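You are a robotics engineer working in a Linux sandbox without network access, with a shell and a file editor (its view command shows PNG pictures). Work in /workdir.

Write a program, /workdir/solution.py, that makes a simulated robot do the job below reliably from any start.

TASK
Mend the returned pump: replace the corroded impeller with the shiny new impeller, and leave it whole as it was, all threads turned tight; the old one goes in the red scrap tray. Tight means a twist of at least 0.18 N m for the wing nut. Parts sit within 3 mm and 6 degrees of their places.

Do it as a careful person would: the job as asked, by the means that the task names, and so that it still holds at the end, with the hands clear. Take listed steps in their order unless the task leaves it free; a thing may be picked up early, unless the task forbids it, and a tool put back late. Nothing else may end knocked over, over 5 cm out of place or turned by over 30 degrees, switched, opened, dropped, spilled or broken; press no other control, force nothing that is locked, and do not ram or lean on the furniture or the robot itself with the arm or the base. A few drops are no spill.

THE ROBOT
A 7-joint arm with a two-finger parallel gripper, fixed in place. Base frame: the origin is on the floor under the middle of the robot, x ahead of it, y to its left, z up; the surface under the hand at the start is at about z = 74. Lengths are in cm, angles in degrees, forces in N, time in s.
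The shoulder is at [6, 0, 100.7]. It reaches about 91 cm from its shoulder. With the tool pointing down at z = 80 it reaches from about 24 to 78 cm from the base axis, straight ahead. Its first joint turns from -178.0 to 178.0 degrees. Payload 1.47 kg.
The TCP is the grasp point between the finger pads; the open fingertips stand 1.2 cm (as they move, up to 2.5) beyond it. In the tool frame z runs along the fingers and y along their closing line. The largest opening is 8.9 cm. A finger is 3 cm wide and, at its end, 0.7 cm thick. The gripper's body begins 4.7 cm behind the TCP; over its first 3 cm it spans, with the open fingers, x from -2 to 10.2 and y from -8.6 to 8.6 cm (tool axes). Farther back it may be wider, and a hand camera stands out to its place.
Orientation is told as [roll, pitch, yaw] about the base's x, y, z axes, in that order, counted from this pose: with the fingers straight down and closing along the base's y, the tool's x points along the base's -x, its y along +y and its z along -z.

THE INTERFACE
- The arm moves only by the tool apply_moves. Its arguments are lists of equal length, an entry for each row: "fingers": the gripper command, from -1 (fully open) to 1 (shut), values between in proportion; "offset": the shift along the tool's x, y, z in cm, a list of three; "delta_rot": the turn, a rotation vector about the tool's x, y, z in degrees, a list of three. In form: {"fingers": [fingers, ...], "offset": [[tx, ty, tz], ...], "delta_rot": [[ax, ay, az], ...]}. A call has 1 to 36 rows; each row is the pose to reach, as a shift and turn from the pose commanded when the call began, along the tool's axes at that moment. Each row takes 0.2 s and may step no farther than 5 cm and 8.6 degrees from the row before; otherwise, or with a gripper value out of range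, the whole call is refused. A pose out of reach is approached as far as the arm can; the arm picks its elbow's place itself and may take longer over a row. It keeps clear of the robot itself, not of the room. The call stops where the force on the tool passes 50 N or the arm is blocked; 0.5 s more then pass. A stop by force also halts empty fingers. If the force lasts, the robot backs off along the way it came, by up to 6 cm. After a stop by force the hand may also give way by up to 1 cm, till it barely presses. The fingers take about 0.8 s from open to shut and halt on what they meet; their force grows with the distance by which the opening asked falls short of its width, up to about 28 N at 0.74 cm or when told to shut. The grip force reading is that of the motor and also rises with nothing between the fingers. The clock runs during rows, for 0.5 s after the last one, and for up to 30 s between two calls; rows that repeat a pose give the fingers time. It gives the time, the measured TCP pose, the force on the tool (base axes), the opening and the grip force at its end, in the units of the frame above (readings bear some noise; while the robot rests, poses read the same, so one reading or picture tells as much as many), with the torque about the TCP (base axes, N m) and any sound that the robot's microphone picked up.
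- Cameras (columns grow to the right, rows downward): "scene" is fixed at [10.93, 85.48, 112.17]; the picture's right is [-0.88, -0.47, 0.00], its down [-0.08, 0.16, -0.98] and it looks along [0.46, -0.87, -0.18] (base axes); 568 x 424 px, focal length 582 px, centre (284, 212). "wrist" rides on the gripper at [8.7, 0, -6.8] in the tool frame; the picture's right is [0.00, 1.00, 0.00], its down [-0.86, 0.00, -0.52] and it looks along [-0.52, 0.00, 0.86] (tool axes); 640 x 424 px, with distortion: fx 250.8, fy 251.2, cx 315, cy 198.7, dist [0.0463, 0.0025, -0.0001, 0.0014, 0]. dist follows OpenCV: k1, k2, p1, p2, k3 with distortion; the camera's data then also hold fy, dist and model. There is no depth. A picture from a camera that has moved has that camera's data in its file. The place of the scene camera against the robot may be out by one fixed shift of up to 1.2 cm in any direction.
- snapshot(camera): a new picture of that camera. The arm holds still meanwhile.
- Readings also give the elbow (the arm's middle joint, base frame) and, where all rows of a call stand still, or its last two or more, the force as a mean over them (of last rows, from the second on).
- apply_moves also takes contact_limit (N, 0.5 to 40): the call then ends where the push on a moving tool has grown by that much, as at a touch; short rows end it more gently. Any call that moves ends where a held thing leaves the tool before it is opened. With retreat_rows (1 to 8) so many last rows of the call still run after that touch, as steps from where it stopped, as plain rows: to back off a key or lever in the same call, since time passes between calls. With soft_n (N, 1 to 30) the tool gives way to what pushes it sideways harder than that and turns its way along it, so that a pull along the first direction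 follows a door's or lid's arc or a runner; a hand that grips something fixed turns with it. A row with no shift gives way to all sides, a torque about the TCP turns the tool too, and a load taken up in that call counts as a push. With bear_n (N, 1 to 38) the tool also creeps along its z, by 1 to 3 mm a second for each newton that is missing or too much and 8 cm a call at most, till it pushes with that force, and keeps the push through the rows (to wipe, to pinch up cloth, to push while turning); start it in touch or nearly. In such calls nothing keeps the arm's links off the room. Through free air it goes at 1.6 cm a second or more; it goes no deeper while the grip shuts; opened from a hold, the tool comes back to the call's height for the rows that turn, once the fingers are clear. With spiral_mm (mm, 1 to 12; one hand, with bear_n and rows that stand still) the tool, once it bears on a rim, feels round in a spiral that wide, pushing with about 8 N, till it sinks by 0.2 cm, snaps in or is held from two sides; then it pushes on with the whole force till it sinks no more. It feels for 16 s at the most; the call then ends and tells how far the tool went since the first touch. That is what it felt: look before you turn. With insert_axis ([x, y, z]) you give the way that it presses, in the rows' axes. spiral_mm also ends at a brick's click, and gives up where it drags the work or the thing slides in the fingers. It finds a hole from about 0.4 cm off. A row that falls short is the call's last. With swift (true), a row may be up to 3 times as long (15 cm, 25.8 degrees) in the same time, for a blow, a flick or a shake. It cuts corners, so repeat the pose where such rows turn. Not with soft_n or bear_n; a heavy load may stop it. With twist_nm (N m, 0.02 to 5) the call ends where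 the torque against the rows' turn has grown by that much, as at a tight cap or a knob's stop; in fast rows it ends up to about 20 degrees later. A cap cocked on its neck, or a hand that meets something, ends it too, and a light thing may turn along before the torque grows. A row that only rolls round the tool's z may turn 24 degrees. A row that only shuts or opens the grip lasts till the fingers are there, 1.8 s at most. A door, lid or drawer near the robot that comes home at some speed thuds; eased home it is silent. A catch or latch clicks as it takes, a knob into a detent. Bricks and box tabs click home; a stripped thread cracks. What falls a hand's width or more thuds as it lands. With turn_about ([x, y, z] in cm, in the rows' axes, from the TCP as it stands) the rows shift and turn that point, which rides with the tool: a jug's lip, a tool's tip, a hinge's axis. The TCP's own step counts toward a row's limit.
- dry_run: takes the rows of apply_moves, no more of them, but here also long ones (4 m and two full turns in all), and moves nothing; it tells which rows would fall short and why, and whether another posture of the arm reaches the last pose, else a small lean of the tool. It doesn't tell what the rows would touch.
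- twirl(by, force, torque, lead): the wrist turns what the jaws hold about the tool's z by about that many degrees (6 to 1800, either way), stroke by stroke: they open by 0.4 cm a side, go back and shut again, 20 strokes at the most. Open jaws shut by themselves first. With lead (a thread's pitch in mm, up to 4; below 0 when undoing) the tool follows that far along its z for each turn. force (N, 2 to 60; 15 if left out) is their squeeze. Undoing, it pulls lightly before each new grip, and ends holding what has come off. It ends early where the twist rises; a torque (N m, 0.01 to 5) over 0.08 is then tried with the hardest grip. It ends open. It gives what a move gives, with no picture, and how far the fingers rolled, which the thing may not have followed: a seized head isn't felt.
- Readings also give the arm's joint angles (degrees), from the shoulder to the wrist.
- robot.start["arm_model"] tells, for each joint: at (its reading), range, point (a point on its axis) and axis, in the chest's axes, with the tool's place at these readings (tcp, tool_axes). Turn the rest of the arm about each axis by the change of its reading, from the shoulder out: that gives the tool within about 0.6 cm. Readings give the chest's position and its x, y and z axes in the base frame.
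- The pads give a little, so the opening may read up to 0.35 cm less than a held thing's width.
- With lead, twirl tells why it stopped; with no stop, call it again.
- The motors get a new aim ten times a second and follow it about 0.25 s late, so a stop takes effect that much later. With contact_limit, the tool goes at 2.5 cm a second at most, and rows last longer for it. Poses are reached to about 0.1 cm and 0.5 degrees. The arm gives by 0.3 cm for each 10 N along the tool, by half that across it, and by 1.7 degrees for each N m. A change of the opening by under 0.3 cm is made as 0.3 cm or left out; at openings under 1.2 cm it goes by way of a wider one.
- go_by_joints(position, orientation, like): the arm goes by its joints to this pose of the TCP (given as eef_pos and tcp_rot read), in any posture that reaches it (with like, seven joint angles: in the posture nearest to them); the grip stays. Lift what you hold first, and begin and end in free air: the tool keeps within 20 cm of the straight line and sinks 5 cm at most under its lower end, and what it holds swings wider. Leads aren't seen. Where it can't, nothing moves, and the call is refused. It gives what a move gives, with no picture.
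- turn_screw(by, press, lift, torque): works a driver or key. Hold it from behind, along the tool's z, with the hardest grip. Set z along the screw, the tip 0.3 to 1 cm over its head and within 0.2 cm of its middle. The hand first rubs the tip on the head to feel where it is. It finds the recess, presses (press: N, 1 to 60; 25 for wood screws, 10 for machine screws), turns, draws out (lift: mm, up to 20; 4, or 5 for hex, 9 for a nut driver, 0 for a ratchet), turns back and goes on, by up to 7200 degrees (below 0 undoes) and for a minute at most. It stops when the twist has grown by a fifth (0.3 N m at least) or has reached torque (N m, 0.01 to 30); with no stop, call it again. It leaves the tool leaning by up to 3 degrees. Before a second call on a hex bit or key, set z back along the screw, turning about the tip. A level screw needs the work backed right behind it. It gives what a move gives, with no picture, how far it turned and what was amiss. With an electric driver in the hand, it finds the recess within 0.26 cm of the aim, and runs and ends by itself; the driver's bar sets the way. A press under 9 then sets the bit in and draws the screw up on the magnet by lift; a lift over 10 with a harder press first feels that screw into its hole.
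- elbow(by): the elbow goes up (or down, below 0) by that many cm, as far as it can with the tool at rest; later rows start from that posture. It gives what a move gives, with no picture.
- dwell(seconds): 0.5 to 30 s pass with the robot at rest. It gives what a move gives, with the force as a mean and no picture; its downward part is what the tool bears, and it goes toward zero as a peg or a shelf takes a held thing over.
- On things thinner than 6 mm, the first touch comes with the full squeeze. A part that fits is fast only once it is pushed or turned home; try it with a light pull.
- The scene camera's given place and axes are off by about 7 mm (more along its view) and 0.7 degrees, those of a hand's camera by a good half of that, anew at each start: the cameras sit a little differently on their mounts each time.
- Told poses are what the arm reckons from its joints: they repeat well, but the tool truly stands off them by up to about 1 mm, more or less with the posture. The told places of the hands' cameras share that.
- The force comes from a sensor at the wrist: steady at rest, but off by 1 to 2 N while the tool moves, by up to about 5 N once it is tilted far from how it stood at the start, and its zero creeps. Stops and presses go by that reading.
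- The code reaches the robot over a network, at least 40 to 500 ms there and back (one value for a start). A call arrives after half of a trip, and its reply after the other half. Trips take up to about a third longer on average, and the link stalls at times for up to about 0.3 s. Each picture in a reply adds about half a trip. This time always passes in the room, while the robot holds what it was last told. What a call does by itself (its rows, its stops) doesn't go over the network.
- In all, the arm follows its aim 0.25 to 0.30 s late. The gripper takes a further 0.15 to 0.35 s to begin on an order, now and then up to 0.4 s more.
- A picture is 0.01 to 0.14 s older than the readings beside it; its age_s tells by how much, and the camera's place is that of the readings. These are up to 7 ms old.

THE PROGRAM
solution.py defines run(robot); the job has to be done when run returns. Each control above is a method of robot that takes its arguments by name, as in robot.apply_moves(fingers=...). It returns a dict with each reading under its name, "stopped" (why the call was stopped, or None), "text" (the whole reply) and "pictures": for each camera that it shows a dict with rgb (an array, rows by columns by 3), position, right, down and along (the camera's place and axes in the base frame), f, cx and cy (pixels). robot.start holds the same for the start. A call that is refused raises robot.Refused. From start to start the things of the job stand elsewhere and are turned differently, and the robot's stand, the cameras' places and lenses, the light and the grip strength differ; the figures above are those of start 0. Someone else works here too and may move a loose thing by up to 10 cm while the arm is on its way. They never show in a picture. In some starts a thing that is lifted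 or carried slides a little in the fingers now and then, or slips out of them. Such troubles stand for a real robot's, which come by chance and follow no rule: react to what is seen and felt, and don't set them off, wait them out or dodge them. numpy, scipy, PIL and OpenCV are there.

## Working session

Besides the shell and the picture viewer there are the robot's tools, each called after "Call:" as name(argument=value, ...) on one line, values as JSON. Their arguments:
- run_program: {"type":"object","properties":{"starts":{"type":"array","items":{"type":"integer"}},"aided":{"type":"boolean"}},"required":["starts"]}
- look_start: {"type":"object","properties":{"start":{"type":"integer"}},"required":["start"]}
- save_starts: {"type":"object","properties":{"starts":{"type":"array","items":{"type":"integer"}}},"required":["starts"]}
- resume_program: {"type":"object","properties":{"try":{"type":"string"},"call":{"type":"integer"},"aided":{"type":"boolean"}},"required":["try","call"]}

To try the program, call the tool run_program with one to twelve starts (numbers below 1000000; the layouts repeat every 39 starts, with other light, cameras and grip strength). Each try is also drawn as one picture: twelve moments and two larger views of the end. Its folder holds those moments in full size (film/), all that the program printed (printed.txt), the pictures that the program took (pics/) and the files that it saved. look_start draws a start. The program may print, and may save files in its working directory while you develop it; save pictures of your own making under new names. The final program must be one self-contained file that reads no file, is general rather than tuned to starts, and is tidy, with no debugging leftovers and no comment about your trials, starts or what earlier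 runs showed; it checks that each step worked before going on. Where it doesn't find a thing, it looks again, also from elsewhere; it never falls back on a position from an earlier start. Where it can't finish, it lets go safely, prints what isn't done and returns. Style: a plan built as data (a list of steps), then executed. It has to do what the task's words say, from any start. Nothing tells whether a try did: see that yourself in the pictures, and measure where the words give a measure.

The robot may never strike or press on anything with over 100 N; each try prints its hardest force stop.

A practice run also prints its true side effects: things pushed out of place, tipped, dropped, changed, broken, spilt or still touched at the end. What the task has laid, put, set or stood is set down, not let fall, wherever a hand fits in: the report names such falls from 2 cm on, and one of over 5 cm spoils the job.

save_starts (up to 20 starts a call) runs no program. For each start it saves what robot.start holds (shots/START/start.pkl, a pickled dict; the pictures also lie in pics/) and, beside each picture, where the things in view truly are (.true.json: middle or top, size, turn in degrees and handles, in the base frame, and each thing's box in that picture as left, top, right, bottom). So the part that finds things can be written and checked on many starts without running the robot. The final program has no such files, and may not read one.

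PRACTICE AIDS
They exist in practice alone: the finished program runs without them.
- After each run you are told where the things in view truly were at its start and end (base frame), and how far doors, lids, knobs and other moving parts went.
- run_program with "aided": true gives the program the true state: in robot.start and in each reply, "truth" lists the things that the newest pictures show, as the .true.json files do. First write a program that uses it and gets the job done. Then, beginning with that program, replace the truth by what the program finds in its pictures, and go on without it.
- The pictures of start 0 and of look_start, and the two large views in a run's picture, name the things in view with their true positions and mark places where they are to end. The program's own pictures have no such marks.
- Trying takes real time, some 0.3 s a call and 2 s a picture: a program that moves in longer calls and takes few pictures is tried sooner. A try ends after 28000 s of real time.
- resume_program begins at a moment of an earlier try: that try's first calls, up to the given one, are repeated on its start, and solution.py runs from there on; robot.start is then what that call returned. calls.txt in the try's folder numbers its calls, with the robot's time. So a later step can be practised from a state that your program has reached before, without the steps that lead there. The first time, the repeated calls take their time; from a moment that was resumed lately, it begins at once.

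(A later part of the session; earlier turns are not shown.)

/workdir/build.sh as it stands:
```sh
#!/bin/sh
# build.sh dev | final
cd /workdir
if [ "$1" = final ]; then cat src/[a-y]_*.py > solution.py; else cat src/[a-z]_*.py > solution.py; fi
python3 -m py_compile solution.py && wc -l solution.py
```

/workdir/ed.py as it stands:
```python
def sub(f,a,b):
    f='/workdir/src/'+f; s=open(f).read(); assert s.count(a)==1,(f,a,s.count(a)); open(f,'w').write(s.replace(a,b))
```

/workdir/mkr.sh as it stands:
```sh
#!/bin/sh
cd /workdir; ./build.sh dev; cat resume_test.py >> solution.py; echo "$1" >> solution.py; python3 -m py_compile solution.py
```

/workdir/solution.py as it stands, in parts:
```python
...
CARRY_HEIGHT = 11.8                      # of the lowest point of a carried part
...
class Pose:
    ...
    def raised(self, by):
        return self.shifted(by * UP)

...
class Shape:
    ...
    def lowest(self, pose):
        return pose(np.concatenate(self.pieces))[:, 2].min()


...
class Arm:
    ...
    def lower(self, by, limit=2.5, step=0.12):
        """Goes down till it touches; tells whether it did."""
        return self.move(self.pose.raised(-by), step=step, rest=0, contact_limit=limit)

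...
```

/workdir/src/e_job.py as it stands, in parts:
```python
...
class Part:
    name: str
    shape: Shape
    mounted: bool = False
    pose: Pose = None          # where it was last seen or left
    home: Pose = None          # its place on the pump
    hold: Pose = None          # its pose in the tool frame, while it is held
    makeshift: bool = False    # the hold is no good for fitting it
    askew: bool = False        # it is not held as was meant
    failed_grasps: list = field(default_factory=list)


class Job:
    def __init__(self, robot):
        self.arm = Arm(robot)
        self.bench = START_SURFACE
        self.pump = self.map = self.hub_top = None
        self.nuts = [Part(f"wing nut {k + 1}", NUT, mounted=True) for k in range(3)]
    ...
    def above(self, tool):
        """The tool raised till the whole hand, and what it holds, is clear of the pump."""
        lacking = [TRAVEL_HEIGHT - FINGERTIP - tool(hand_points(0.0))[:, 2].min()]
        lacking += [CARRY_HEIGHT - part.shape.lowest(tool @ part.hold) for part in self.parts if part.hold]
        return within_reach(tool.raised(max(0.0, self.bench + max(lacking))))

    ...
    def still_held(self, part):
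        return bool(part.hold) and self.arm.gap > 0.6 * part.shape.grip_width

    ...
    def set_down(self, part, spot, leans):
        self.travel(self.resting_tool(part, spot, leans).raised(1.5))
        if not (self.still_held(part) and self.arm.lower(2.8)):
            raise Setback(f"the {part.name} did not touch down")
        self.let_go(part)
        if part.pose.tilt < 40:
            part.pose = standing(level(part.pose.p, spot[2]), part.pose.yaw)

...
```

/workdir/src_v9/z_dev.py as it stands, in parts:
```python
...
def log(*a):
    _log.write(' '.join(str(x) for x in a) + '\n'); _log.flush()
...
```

```bash
cd /workdir && P=$(python3 - <<'E'
import re
L=open('runs/044_start108/log.txt').read(); H=L[:L.index('#363 ')]; print(int(re.findall(r'SNAP p(\d+)',H)[-1]))
E
) && ./mkr.sh "SEED=1
def setup(job):
    restore(job,'044_start108',$P); job.old.pose=standing([67.5,-16.6,86.0],0.); job.old.mounted=False
    job.old.home=job.new.home=standing(job.pump.p+IMPELLER_SEAT*UP,0.); job.arm.grip(3.6)
def STEPS(job, drop, first): return [('r',setup,(job,)),('t',job.carry,(job.old,job.pull_off,job.scrap))]"
```

```text
1594 solution.py
```

Call:
resume_program(try="044_start108", call=363, aided=true)

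```text
start 108: the program ran to its end; ended at 906 s after 68 calls; force stops 0; side effects: none; picture: runs/046_start108/film.png
truly, at the start (base frame, cm): shiny new impeller middle [74.8, 12.7, 75.1], turned -12.0 degrees; impeller cover middle [66.1, -5.0, 82.8], turned -90.0 degrees; wing nut middle [69.6, -9.6, 83.1], turned -90.0 degrees; wing nut middle [69.6, -0.4, 83.1], turned -90.0 degrees; wing nut middle [61.7, -5.0, 83.1], turned -90.0 degrees; scrap top [68.0, -29.0, 74.4], turned -87.0 degrees; red scrap tray middle [68.0, -29.0, 76.0], turned -87.0 degrees
truly, at the end (base frame, cm): shiny new impeller middle [74.8, 12.7, 75.1], turned -12.0 degrees; impeller cover middle [45.6, -23.1, 75.3], turned -115.0 degrees; wing nut middle [54.5, 7.1, 74.9], turned 45.0 degrees; wing nut middle [65.4, 12.6, 74.9], turned 105.0 degrees; wing nut middle [50.9, -11.8, 74.9], turned 75.0 degrees; corroded impeller middle [67.3, -29.2, 75.5], turned -61.0 degrees; scrap top [68.1, -29.7, 74.4], turned -86.0 degrees; red scrap tray middle [68.1, -29.7, 76.0], turned -86.0 degrees; leaflet middle [89.3, -21.9, 87.3], turned -83.0 degrees
The pump is mended.
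```

```bash
cd /workdir && grep -E "^!|fit_part \[|best_grasp G|resting_tool P|^>> (park|scrap)" runs/046_start108/log.txt | cut -c1-100
```

```text
<<<< fit_part [0.78,P(66.13,-16.75,76.53 y13.3 t142.9)]
<<< best_grasp G(P(66.32,-17.32,77.62 y82.4 t0.0) w5.9 d14.3 lean0) P(66.13,-16.75,76.53 y13.3 t142.
!!! close_on Setback('the fingers missed the corroded impeller')
!! pick_up Setback('the fingers missed the corroded impeller')
>> park corroded impeller
<<<< resting_tool P(48.96,-1.72,76.93 y105.0 t0.0) P(66.12,-16.84,76.53 y13.3 t142.9)
!!! set_down Setback('the hand met something on its way down')
!! park Setback('the hand met something on its way down')
>> park corroded impeller
<<<< resting_tool P(56.19,15.19,76.93 y120.0 t0.0) P(66.12,-16.84,76.53 y13.3 t142.9)
!!! set_down Setback('the hand met something on its way down')
!! park Setback('the hand met something on its way down')
>> park corroded impeller
<<<< resting_tool P(48.69,13.69,76.93 y120.0 t0.0) P(66.12,-16.84,76.53 y13.3 t142.9)
!!! set_down Setback('the hand met something on its way down')
!! park Setback('the hand met something on its way down')
>> park corroded impeller
<<<< resting_tool P(45.19,7.19,76.93 y120.0 t0.0) P(66.12,-16.84,76.53 y13.3 t142.9)
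!!! set_down Setback('the hand met something on its way down')
!! park Setback('the hand met something on its way down')
!! recover Setback('a part slipped out of the fingers')
<<<< fit_part [0.84,P(39.78,4.87,73.97 y0.0 t0.0)]
<<<< fit_part [0.84,P(39.80,4.84,73.97 y0.0 t0.0)]
<<< best_grasp G(P(39.80,4.84,77.47 y90.0 t0.0) w2.2 d0.0 lean0) P(39.80,4.84,73.97 y60.0 t0.0)
>> scrap corroded impeller
<<<< resting_tool P(67.19,-29.17,77.85 y150.0 t0.0) P(39.82,4.83,73.97 y-6.9 t0.0)
<<<<< fit_part [0.95,P(68.02,-29.57,73.97 y93.6 t0.0)]
<<<<< fit_part [0.81,P(67.18,-29.14,74.31 y0.0 t0.0)]
```

```bash
cd /workdir && tail -5 solution.py > /tmp/tail.py && python3 - <<'E'
from ed import sub
sub('e_job.py','''    failed_grasps: list = field(default_factory=list)

''','''    failed_grasps: list = field(default_factory=list)

    @property
    def sag(self):
        """How much lower than its hold tells it may hang."""
        return 1.5 * self.shape.radius * self.askew

''')
sub('e_job.py','''        lacking += [CARRY_HEIGHT - part.shape.lowest(tool @ part.hold) for part in self.parts if part.hold]
''','''        lacking += [CARRY_HEIGHT + part.sag - part.shape.lowest(tool @ part.hold) for part in self.parts if part.hold]
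''')
sub('e_job.py','''.raised(1.5))
        if not (self.still_held(part) and self.arm.lower(2.8)):''','''.raised(1.5 + part.sag))
        if not (self.still_held(part) and self.arm.lower(2.8 + 2 * part.sag)):''')
E
cat /tmp/tail.py; ./mkr.sh "$(cat /tmp/tail.py)"
```

```text
SEED=1
def setup(job):
    restore(job,'044_start108',29); job.old.pose=standing([67.5,-16.6,86.0],0.); job.old.mounted=False
    job.old.home=job.new.home=standing(job.pump.p+IMPELLER_SEAT*UP,0.); job.arm.grip(3.6)
def STEPS(job, drop, first): return [('r',setup,(job,)),('t',job.carry,(job.old,job.pull_off,job.scrap))]
1599 solution.py
```

Call:
resume_program(try="044_start108", call=363, aided=true)

```text
start 108: the program ran to its end; ended at 888 s after 61 calls; force stops 0; side effects: none; picture: runs/047_start108/film.png
truly, at the start (base frame, cm): shiny new impeller middle [74.8, 12.7, 75.1], turned -12.0 degrees; impeller cover middle [66.1, -5.0, 82.8], turned -90.0 degrees; wing nut middle [69.6, -9.6, 83.1], turned -90.0 degrees; wing nut middle [69.6, -0.4, 83.1], turned -90.0 degrees; wing nut middle [61.7, -5.0, 83.1], turned -90.0 degrees; scrap top [68.0, -29.0, 74.4], turned -87.0 degrees; red scrap tray middle [68.0, -29.0, 76.0], turned -87.0 degrees
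truly, at the end (base frame, cm): shiny new impeller middle [74.8, 12.7, 75.1], turned -12.0 degrees; impeller cover middle [45.6, -23.1, 75.3], turned -115.0 degrees; wing nut middle [54.5, 7.1, 74.9], turned 45.0 degrees; wing nut middle [65.4, 12.6, 74.9], turned 105.0 degrees; wing nut middle [50.9, -11.8, 74.9], turned 75.0 degrees; corroded impeller middle [67.3, -29.8, 75.5], turned -144.0 degrees; scrap top [68.1, -29.7, 74.4], turned -86.0 degrees; red scrap tray middle [68.1, -29.7, 76.0], turned -86.0 degrees; leaflet middle [89.3, -21.9, 87.3], turned -83.0 degrees
The pump is mended.
```

```bash
cd /workdir && grep -E "^!|fit_part \[|best_grasp G|resting_tool P|^>> (park|scrap)" runs/047_start108/log.txt | cut -c1-100
```

```text
<<<< fit_part [0.81,P(66.13,-16.73,76.53 y12.3 t143.2)]
<<< best_grasp G(P(66.44,-17.31,77.62 y93.5 t0.0) w5.9 d14.4 lean0) P(66.13,-16.73,76.53 y12.3 t143.
!!! close_on Setback('the fingers missed the corroded impeller')
!! pick_up Setback('the fingers missed the corroded impeller')
!! recover Setback('a part slipped out of the fingers')
>> park corroded impeller
<<<< resting_tool P(48.94,-1.68,76.93 y105.0 t0.0) P(66.13,-16.82,76.53 y12.3 t143.2)
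<<<<< fit_part [0.58,P(47.72,-1.47,77.05 y20.9 t93.7)]
<<<< fit_part [0.62,P(47.80,-1.42,76.86 y14.9 t86.6)]
<<< best_grasp G(P(48.80,-1.12,78.33 y-163.1 t0.0) w5.9 d5.4 lean0) P(47.80,-1.42,76.86 y14.9 t86.6)
>> scrap corroded impeller
<<<< resting_tool P(66.55,-29.77,77.97 y-180.0 t148.0) P(47.73,-1.43,76.86 y14.9 t86.6)
<<<<< fit_part [0.95,P(68.02,-29.57,73.97 y93.5 t0.0)]
<<<<< fit_part [0.83,P(67.27,-29.69,74.35 y0.0 t0.0)]
```

```bash
cd /workdir && cp -r src src_v10 && ./build.sh final && awk 'length>120{print FILENAME": "FNR}' solution.py; grep -n -i -E "open\(|truth|pickle|log\(|start [0-9]|trial|earlier" solution.py | grep -v "trials\b\|trial\[" ; tail -32 solution.py; md5sum solution.py
```

```text
1532 solution.py
712:        light = cv2.GaussianBlur(np.log(view.light + 10), (0, 0), 1.2)
        *[(f"take off {nut.name}", job.carry, (nut, job.unscrew, job.park)) for nut in job.nuts],
        ("take off the cover", job.carry, (job.cover, job.pull_off, job.park)),
        ("see how the impeller sits", job.inspect_shaft, ()),
        ("put the corroded impeller in the scrap tray", job.carry, (job.old, job.pull_off, job.scrap)),
        ("fit the new impeller", job.carry, (job.new, job.pull_off, job.fit_impeller)),
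        ("put the cover back", job.carry, (job.cover, job.pull_off, job.fit_cover)),
        *[(f"screw on {nut.name}", job.carry, (nut, job.unscrew, job.screw_on)) for nut in job.nuts],
        ("take the hand clear", job.withdraw, ()),
    ]


def execute(job, action, arguments):
    """Does a step, and begins it anew after a setback."""
    for _ in range(2):
        with suppress(Setback):
            return action(*arguments)
        job.rise()
    return action(*arguments)


def run(robot):
    job = Job(robot)
    steps = plan(job)
    for index, (name, action, arguments) in enumerate(steps):
        try:
            execute(job, action, arguments)
        except (Failure, robot.Refused) as trouble:
            job.give_up()
            print(f"Stopped at '{name}': {trouble}.")
            print("Not done: " + "; ".join(step[0] for step in steps[index:]) + ".")
            return
    print("The pump is mended.")
f54cb65131a99057a6ab6f6fd3efdd92  solution.py
```

Call:
run_program(starts=[109,110,111,112,113,114,115,116,117,118,119,120], aided=false)

```text
start 109: the program ran to its end; ended at 1324 s after 680 calls; force stops 0; side effects: none; picture: runs/048_start109/film.png
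truly, at the start (base frame, cm): shiny new impeller middle [63.2, 12.3, 75.1], turned -134.0 degrees; impeller cover middle [71.1, 0.0, 82.8], turned -90.0 degrees; wing nut middle [74.6, -4.6, 83.1], turned -90.0 degrees; wing nut middle [74.7, 4.6, 83.1], turned -90.0 degrees; wing nut middle [66.7, 0.0, 83.1], turned -90.0 degrees; scrap top [73.0, -24.0, 74.4], turned -87.0 degrees
truly, at the end (base frame, cm): impeller cover middle [71.1, -0.1, 82.8], turned -90.0 degrees; wing nut middle [74.6, -4.6, 83.1], turned 103.0 degrees; wing nut middle [74.7, 4.6, 83.1], turned -88.0 degrees; wing nut middle [66.7, 0.0, 83.1], turned 100.0 degrees; corroded impeller middle [71.9, -23.8, 75.5], turned -90.0 degrees; red scrap tray middle [73.0, -24.0, 76.0], turned -87.0 degrees; leaflet middle [93.0, -14.1, 87.3], turned -92.0 degrees
The pump is mended.

start 110: the program ran to its end; ended at 1250 s after 680 calls; force stops 0; side effects: none; picture: runs/048_start110/film.png
truly, at the start (base frame, cm): shiny new impeller middle [59.3, 18.4, 75.1], turned 133.0 degrees; impeller cover middle [66.1, -5.0, 82.8], turned -90.0 degrees; wing nut middle [69.6, -9.6, 83.1], turned -90.0 degrees; wing nut middle [69.6, -0.4, 83.1], turned -90.0 degrees; wing nut middle [61.7, -5.0, 83.1], turned -90.0 degrees; scrap top [68.0, -29.0, 74.4], turned -87.0 degrees
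truly, at the end (base frame, cm): impeller cover middle [66.2, -5.0, 82.8], turned -90.0 degrees; wing nut middle [69.6, -9.6, 83.1], turned 101.0 degrees; wing nut middle [69.6, -0.4, 83.1], turned -90.0 degrees; wing nut middle [61.7, -5.0, 83.1], turned 104.0 degrees; corroded impeller middle [67.0, -28.6, 75.5], turned -146.0 degrees; scrap top [68.0, -29.0, 74.4], turned -87.0 degrees; red scrap tray middle [68.0, -29.0, 76.0], turned -87.0 degrees
The pump is mended.

start 111: the program ran to its end; ended at 1247 s after 656 calls; force stops 0; side effects: none; picture: runs/048_start111/film.png
truly, at the start (base frame, cm): shiny new impeller middle [53.3, -15.3, 75.1], turned 155.0 degrees; impeller cover middle [61.1, -5.0, 82.8], turned -90.0 degrees; wing nut middle [64.7, -9.6, 83.1], turned -90.0 degrees; wing nut middle [64.7, -0.4, 83.1], turned -90.0 degrees; wing nut middle [56.7, -5.0, 83.1], turned -90.0 degrees; scrap top [63.0, -29.0, 74.4], turned -87.0 degrees
truly, at the end (base frame, cm): impeller cover middle [61.1, -5.1, 82.8], turned -90.0 degrees; wing nut middle [64.7, -9.6, 83.1], turned 101.0 degrees; wing nut middle [64.6, -0.4, 83.1], turned -75.0 degrees; wing nut middle [56.7, -5.0, 83.1], turned 97.0 degrees; corroded impeller middle [62.0, -28.7, 75.5], turned -143.0 degrees; scrap top [63.0, -29.0, 74.4], turned -87.0 degrees; red scrap tray middle [63.0, -29.0, 76.0], turned -87.0 degrees; leaflet middle [85.5, -25.4, 87.3], turned -92.0 degrees
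The pump is mended.

start 112: the program ran to its end; ended at 1336 s after 676 calls; force stops 0; side effects: none; picture: runs/048_start112/film.png
truly, at the start (base frame, cm): shiny new impeller middle [69.9, 18.0, 75.1], turned 130.0 degrees; impeller cover middle [61.1, 0.0, 82.8], turned -90.0 degrees; wing nut middle [64.6, -4.6, 83.1], turned -90.0 degrees; wing nut middle [64.7, 4.6, 83.1], turned -90.0 degrees; wing nut middle [56.7, 0.0, 83.1], turned -90.0 degrees; scrap top [63.0, -24.0, 74.4], turned -87.0 degrees; red scrap tray middle [63.0, -24.0, 76.0], turned -87.0 degrees
truly, at the end (base frame, cm): impeller cover middle [61.2, -0.1, 82.8], turned -90.0 degrees; wing nut middle [64.6, -4.6, 83.1], turned 91.0 degrees; wing nut middle [64.7, 4.6, 83.1], turned 112.0 degrees; wing nut middle [56.7, 0.0, 83.1], turned 102.0 degrees; corroded impeller middle [62.2, -23.8, 75.5], turned -147.0 degrees; red scrap tray middle [63.0, -24.0, 76.0], turned -87.0 degrees; leaflet middle [88.4, -11.2, 87.3], turned -100.0 degrees
The pump is mended.

start 113: the program ran to its end; ended at 1245 s after 693 calls; force stops 0; side effects: none; picture: runs/048_start113/film.png
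truly, at the start (base frame, cm): shiny new impeller middle [53.3, 21.1, 75.1], turned 46.0 degrees; impeller cover middle [66.2, 5.0, 82.8], turned -90.0 degrees; wing nut middle [69.7, 0.4, 83.1], turned -90.0 degrees; wing nut middle [69.7, 9.6, 83.1], turned -90.0 degrees; wing nut middle [61.7, 5.0, 83.1], turned -90.0 degrees; scrap top [68.0, -19.0, 74.4], turned -87.0 degrees; red scrap tray middle [68.0, -19.0, 76.0], turned -87.0 degrees
truly, at the end (base frame, cm): impeller cover middle [66.2, 5.0, 82.8], turned -90.0 degrees; wing nut middle [69.7, 0.4, 83.1], turned 105.0 degrees; wing nut middle [69.7, 9.6, 83.1], turned -84.0 degrees; wing nut middle [61.7, 5.0, 83.1], turned 106.0 degrees; corroded impeller middle [67.2, -19.0, 75.5], turned 146.0 degrees; scrap top [68.0, -19.0, 74.4], turned -87.0 degrees; red scrap tray middle [68.0, -19.0, 76.0], turned -87.0 degrees; leaflet middle [88.8, -5.6, 87.3], turned -86.0 degrees
The pump is mended.

start 114: the program ran to its end; ended at 1310 s after 642 calls; force stops 0; side effects: none; picture: runs/048_start114/film.png
truly, at the start (base frame, cm): shiny new impeller middle [54.1, 6.1, 75.1], turned -85.0 degrees; impeller cover middle [71.2, 5.0, 82.8], turned -90.0 degrees; wing nut middle [74.7, 0.4, 83.1], turned -90.0 degrees; wing nut middle [74.7, 9.6, 83.1], turned -90.0 degrees; wing nut middle [66.7, 5.0, 83.1], turned -90.0 degrees; scrap top [73.0, -19.0, 74.4], turned -87.0 degrees
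truly, at the end (base frame, cm): impeller cover middle [71.1, 5.0, 82.8], turned -90.0 degrees; wing nut middle [74.7, 0.4, 83.1], turned 108.0 degrees; wing nut middle [74.7, 9.6, 83.1], turned 107.0 degrees; wing nut middle [66.7, 5.0, 83.1], turned 109.0 degrees; corroded impeller middle [72.1, -18.9, 75.5], turned 176.0 degrees; scrap top [73.0, -19.0, 74.4], turned -87.0 degrees; red scrap tray middle [73.0, -19.0, 76.0], turned -87.0 degrees; leaflet middle [96.2, -13.7, 87.3], turned -83.0 degrees
The pump is mended.

start 115: the program ran to its end; ended at 1151 s after 658 calls; force stops 0; side effects: none; picture: runs/048_start115/film.png
truly, at the start (base frame, cm): shiny new impeller middle [70.4, 22.2, 75.1], turned -128.0 degrees; impeller cover middle [71.2, 10.0, 82.8], turned -90.0 degrees; wing nut middle [74.7, 5.4, 83.1], turned -90.0 degrees; wing nut middle [74.7, 14.6, 83.1], turned -90.0 degrees; wing nut middle [66.7, 10.0, 83.1], turned -90.0 degrees; scrap top [73.0, -14.0, 74.4], turned -87.0 degrees
truly, at the end (base frame, cm): impeller cover middle [71.2, 10.0, 82.8], turned -90.0 degrees; wing nut middle [74.7, 5.4, 83.1], turned 107.0 degrees; wing nut middle [74.7, 14.6, 83.1], turned -71.0 degrees; wing nut middle [66.7, 10.0, 83.1], turned -78.0 degrees; corroded impeller middle [72.2, -13.6, 75.5], turned -38.0 degrees; scrap top [73.0, -14.0, 74.4], turned -87.0 degrees; red scrap tray middle [73.0, -14.0, 76.0], turned -87.0 degrees; leaflet middle [98.2, -2.4, 87.3], turned -101.0 degrees
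The pump is mended.

start 116: the program ran to its end; ended at 834 s after 423 calls; force stops 0; side effects: rw worn was dropped, not set down; corroded impeller was let fall 10 cm into its place; picture: runs/048_start116/film.png
truly, at the start (base frame, cm): shiny new impeller middle [53.5, -31.4, 75.1], turned 44.0 degrees; impeller cover middle [50.3, -43.2, 82.8], turned -135.0 degrees; wing nut middle [49.5, -49.0, 83.1], turned -135.0 degrees; wing nut middle [56.0, -42.5, 83.1], turned -135.0 degrees; wing nut middle [47.2, -40.1, 83.1], turned -135.0 degrees
truly, at the end (base frame, cm): shiny new impeller middle [53.5, -31.4, 75.1], turned 44.0 degrees; impeller cover middle [50.2, -17.7, 75.3], turned -109.0 degrees; wing nut middle [33.5, -45.6, 74.9], turned 30.0 degrees; wing nut middle [62.9, -30.9, 74.9], turned -120.0 degrees; wing nut middle [43.9, -28.1, 74.9], turned 60.0 degrees; corroded impeller middle [35.5, -52.0, 77.1], turned 147.0 degrees; scrap top [34.0, -62.3, 74.4], turned -127.0 degrees; red scrap tray middle [34.0, -62.3, 76.0], turned -127.0 degrees; leaflet middle [62.3, -68.1, 87.3], turned -152.0 degrees
Stopped at 'put the corroded impeller in the scrap tray': the corroded impeller was not found.
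Not done: put the corroded impeller in the scrap tray; fit the new impeller; put the cover back; screw on wing nut 1; screw on wing nut 2; screw on wing nut 3; take the hand clear.

start 117: the program ran to its end; ended at 1537 s after 729 calls; force stops 0; side effects: none; picture: runs/048_start117/film.png
truly, at the start (base frame, cm): shiny new impeller middle [70.1, 5.8, 75.1], turned 61.0 degrees; impeller cover middle [66.1, -5.0, 82.8], turned -90.0 degrees; wing nut middle [69.6, -9.6, 83.1], turned -90.0 degrees; wing nut middle [69.6, -0.4, 83.1], turned -90.0 degrees; wing nut middle [61.7, -5.0, 83.1], turned -90.0 degrees; scrap top [68.0, -29.0, 74.4], turned -87.0 degrees
truly, at the end (base frame, cm): impeller cover middle [66.1, -5.1, 82.8], turned -90.0 degrees; wing nut middle [69.6, -9.6, 83.1], turned -79.0 degrees; wing nut middle [69.6, -0.4, 83.1], turned 108.0 degrees; wing nut middle [61.7, -5.0, 83.1], turned 106.0 degrees; corroded impeller middle [66.8, -28.7, 75.5], turned -9.0 degrees; red scrap tray middle [68.0, -29.0, 76.0], turned -87.0 degrees
The pump is mended.

start 118: the program ran to its end; ended at 1285 s after 652 calls; force stops 0; side effects: none; picture: runs/048_start118/film.png
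truly, at the start (base frame, cm): shiny new impeller middle [76.1, 24.3, 75.1], turned 118.0 degrees; impeller cover middle [61.2, 15.0, 82.8], turned -90.0 degrees; wing nut middle [64.7, 10.4, 83.1], turned -90.0 degrees; wing nut middle [64.7, 19.6, 83.1], turned -90.0 degrees; wing nut middle [56.7, 15.0, 83.1], turned -90.0 degrees; scrap top [63.0, -9.0, 74.4], turned -87.0 degrees; red scrap tray middle [63.0, -9.0, 76.0], turned -87.0 degrees
truly, at the end (base frame, cm): impeller cover middle [61.2, 15.0, 82.8], turned -90.0 degrees; wing nut middle [64.7, 10.4, 83.1], turned -72.0 degrees; wing nut middle [64.7, 19.6, 83.1], turned 111.0 degrees; wing nut middle [56.7, 15.0, 83.1], turned -78.0 degrees; corroded impeller middle [62.0, -8.9, 75.5], turned -176.0 degrees; scrap top [63.0, -9.0, 74.4], turned -87.0 degrees; red scrap tray middle [63.0, -9.0, 76.0], turned -87.0 degrees; leaflet middle [86.6, -5.8, 87.3], turned -72.0 degrees
The pump is mended.

start 119: the program ran to its end; ended at 1215 s after 642 calls; force stops 0; side effects: none; picture: runs/048_start119/film.png
truly, at the start (base frame, cm): shiny new impeller middle [51.5, 9.3, 75.1], turned 71.0 degrees; impeller cover middle [71.2, 10.0, 82.8], turned -90.0 degrees; wing nut middle [74.7, 5.4, 83.1], turned -90.0 degrees; wing nut middle [74.7, 14.6, 83.1], turned -90.0 degrees; wing nut middle [66.7, 10.0, 83.1], turned -90.0 degrees; scrap top [73.0, -14.0, 74.4], turned -87.0 degrees
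truly, at the end (base frame, cm): impeller cover middle [71.1, 9.9, 82.8], turned -90.0 degrees; wing nut middle [74.7, 5.4, 83.1], turned 101.0 degrees; wing nut middle [74.7, 14.6, 83.1], turned 108.0 degrees; wing nut middle [66.7, 10.0, 83.1], turned -74.0 degrees; corroded impeller middle [71.9, -13.9, 75.5], turned -158.0 degrees; scrap top [73.0, -14.0, 74.4], turned -87.0 degrees; red scrap tray middle [73.0, -14.0, 76.0], turned -87.0 degrees; leaflet middle [99.4, -0.3, 87.3], turned -96.0 degrees
The pump is mended.

start 120: the program ran to its end; ended at 1292 s after 710 calls; force stops 0; side effects: none; picture: runs/048_start120/film.png
truly, at the start (base frame, cm): shiny new impeller middle [64.4, 17.4, 75.1], turned -125.0 degrees; impeller cover middle [66.1, 0.0, 82.8], turned -90.0 degrees; wing nut middle [69.6, -4.6, 83.1], turned -90.0 degrees; wing nut middle [69.7, 4.6, 83.1], turned -90.0 degrees; wing nut middle [61.7, 0.0, 83.1], turned -90.0 degrees; scrap top [68.0, -24.0, 74.4], turned -87.0 degrees; red scrap tray middle [68.0, -24.0, 76.0], turned -87.0 degrees
truly, at the end (base frame, cm): impeller cover middle [66.2, -0.1, 82.8], turned -90.0 degrees; wing nut middle [69.6, -4.6, 83.1], turned 103.0 degrees; wing nut middle [69.7, 4.6, 83.1], turned -73.0 degrees; wing nut middle [61.7, 0.0, 83.1], turned 101.0 degrees; corroded impeller middle [67.1, -23.7, 75.5], turned -150.0 degrees; red scrap tray middle [68.0, -24.0, 76.0], turned -87.0 degrees; leaflet middle [89.7, -19.1, 87.3], turned -94.0 degrees
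The pump is mended.
```

```bash
cd /workdir; ls runs/048_start116/pics | grep png | tr '\n' ' ' | cut -c1-900; echo; python3 - <<'E'
import cv2
im=cv2.imread('/workdir/runs/048_start116/film.png'); cv2.imwrite('/workdir/v/a.png',im[400:])
E
cat runs/048_start116/pics/$(ls runs/048_start116/pics | grep json | tail -1) | tr -d '\n ' | cut -c1-600
```

```text
000_scene.png 000_wrist.png 005_wrist.png 008_wrist.png 012_wrist.png 016_wrist.png 018_wrist.png 021_wrist.png 023_wrist.png 025_wrist.png 028_wrist.png 030_wrist.png 033_wrist.png 043_wrist.png 047_wrist.png 049_wrist.png 052_wrist.png 054_wrist.png 057_wrist.png 060_wrist.png 062_wrist.png 065_wrist.png 068_wrist.png 153_wrist.png 241_wrist.png 327_wrist.png 344_wrist.png 355_wrist.png 377_wrist.png 380_wrist.png 382_wrist.png 384_wrist.png 386_wrist.png 389_wrist.png 391_wrist.png 393_wrist.png 395_wrist.png 397_wrist.png 399_wrist.png 401_wrist.png 404_wrist.png 406_wrist.png 409_wrist.png 411_wrist.png 413_wrist.png 415_wrist.png 417_wrist.png 419_wrist.png 421_wrist.png 424_wrist.png 426_wrist.png 428_wrist.png 430_wrist.png 432_wrist.png 434_wrist.png 436_wrist.png 438_wrist.png 440_wrist.png 443_wrist.png 445_wrist.png 447_wrist.png 449_wrist.png 451_wrist.png 453_wrist.png 455_

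{"position":[24.61,-68.29,96.08],"right":[-0.4203,0.9074,0.0007],"down":[0.7783,0.3601,0.5142],"along":[0.4664,0.2167,-0.8577],"f":250.8,"cx":315.0,"cy":198.7,"fy":251.2,"dist":[0.0463,0.0025,-0.0001,0.0014,0],"model":"radial","age_s":0.026}
```

View /workdir/v/a.png

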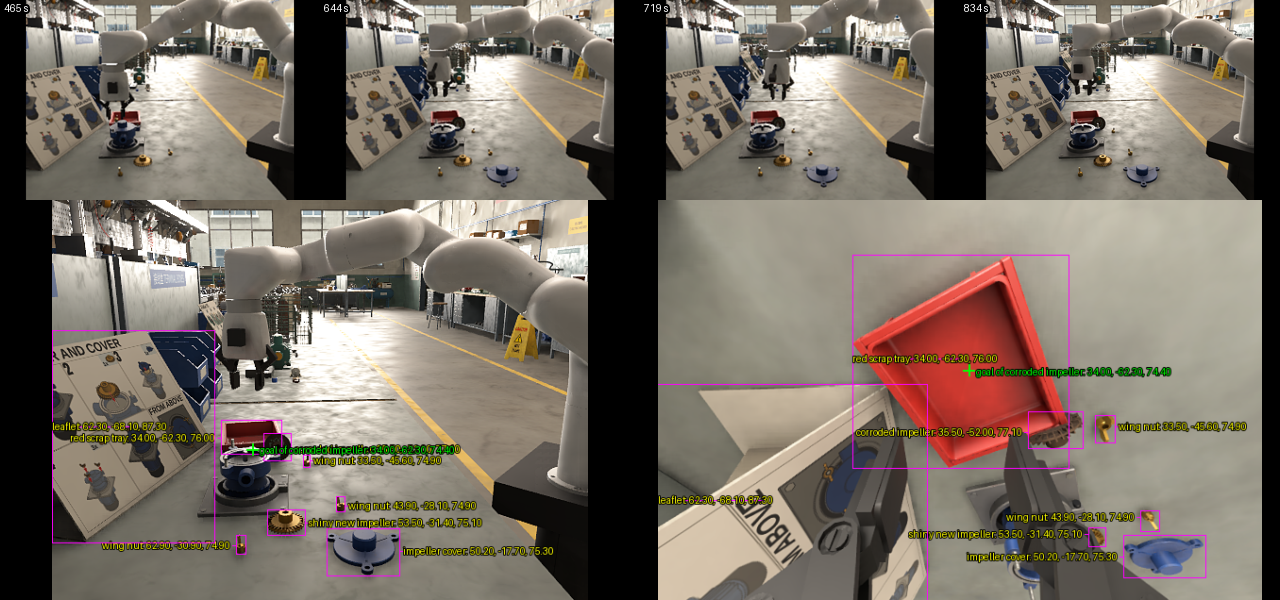

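```bash
cd /workdir && md5sum solution.py && wc -l src/*.py && ls runs/048_start116 && tail -30 runs/048_start116/printed.txt && tail -40 runs/048_start116/calls.txt | cut -c1-200
```

```text
f54cb65131a99057a6ab6f6fd3efdd92  solution.py
  317 src/a_geom.py
  297 src/b_view.py
  129 src/c_bench.py
  108 src/d_arm.py
  681 src/e_job.py
   67 src/z_dev.py
 1599 total
calls.txt
film
film.png
pics
printed.txt
solution.py
Stopped at 'put the corroded impeller in the scrap tray': the corroded impeller was not found.
Not done: put the corroded impeller in the scrap tray; fit the new impeller; put the cover back; screw on wing nut 1; screw on wing nut 2; screw on wing nut 3; take the hand clear.
384 741.5 s snapshot
385 743.3 s apply_moves
386 743.5 s snapshot
387 749.1 s apply_moves
388 749.3 s snapshot
389 755.1 s apply_moves
390 755.3 s snapshot
391 758.4 s apply_moves
392 758.6 s snapshot
393 764.2 s apply_moves
394 764.4 s snapshot
395 766.4 s apply_moves
396 766.6 s snapshot
397 772.2 s apply_moves
398 772.4 s snapshot
399 779.2 s apply_moves
400 779.4 s snapshot
401 783.5 s apply_moves
402 783.7 s snapshot
403 789.3 s apply_moves
404 789.5 s snapshot
405 794.3 s apply_moves
406 794.5 s snapshot
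407 800.1 s apply_moves
408 800.3 s snapshot
409 806.6 s apply_moves
410 806.8 s snapshot
411 810.8 s apply_moves
412 811.0 s snapshot
413 814.4 s apply_moves
414 814.5 s snapshot
415 820.1 s apply_moves
416 820.3 s snapshot
417 823.3 s apply_moves
418 823.6 s snapshot
419 826.4 s apply_moves
420 826.6 s snapshot
421 832.4 s apply_moves
422 832.5 s snapshot
423 834.0 s apply_moves
```

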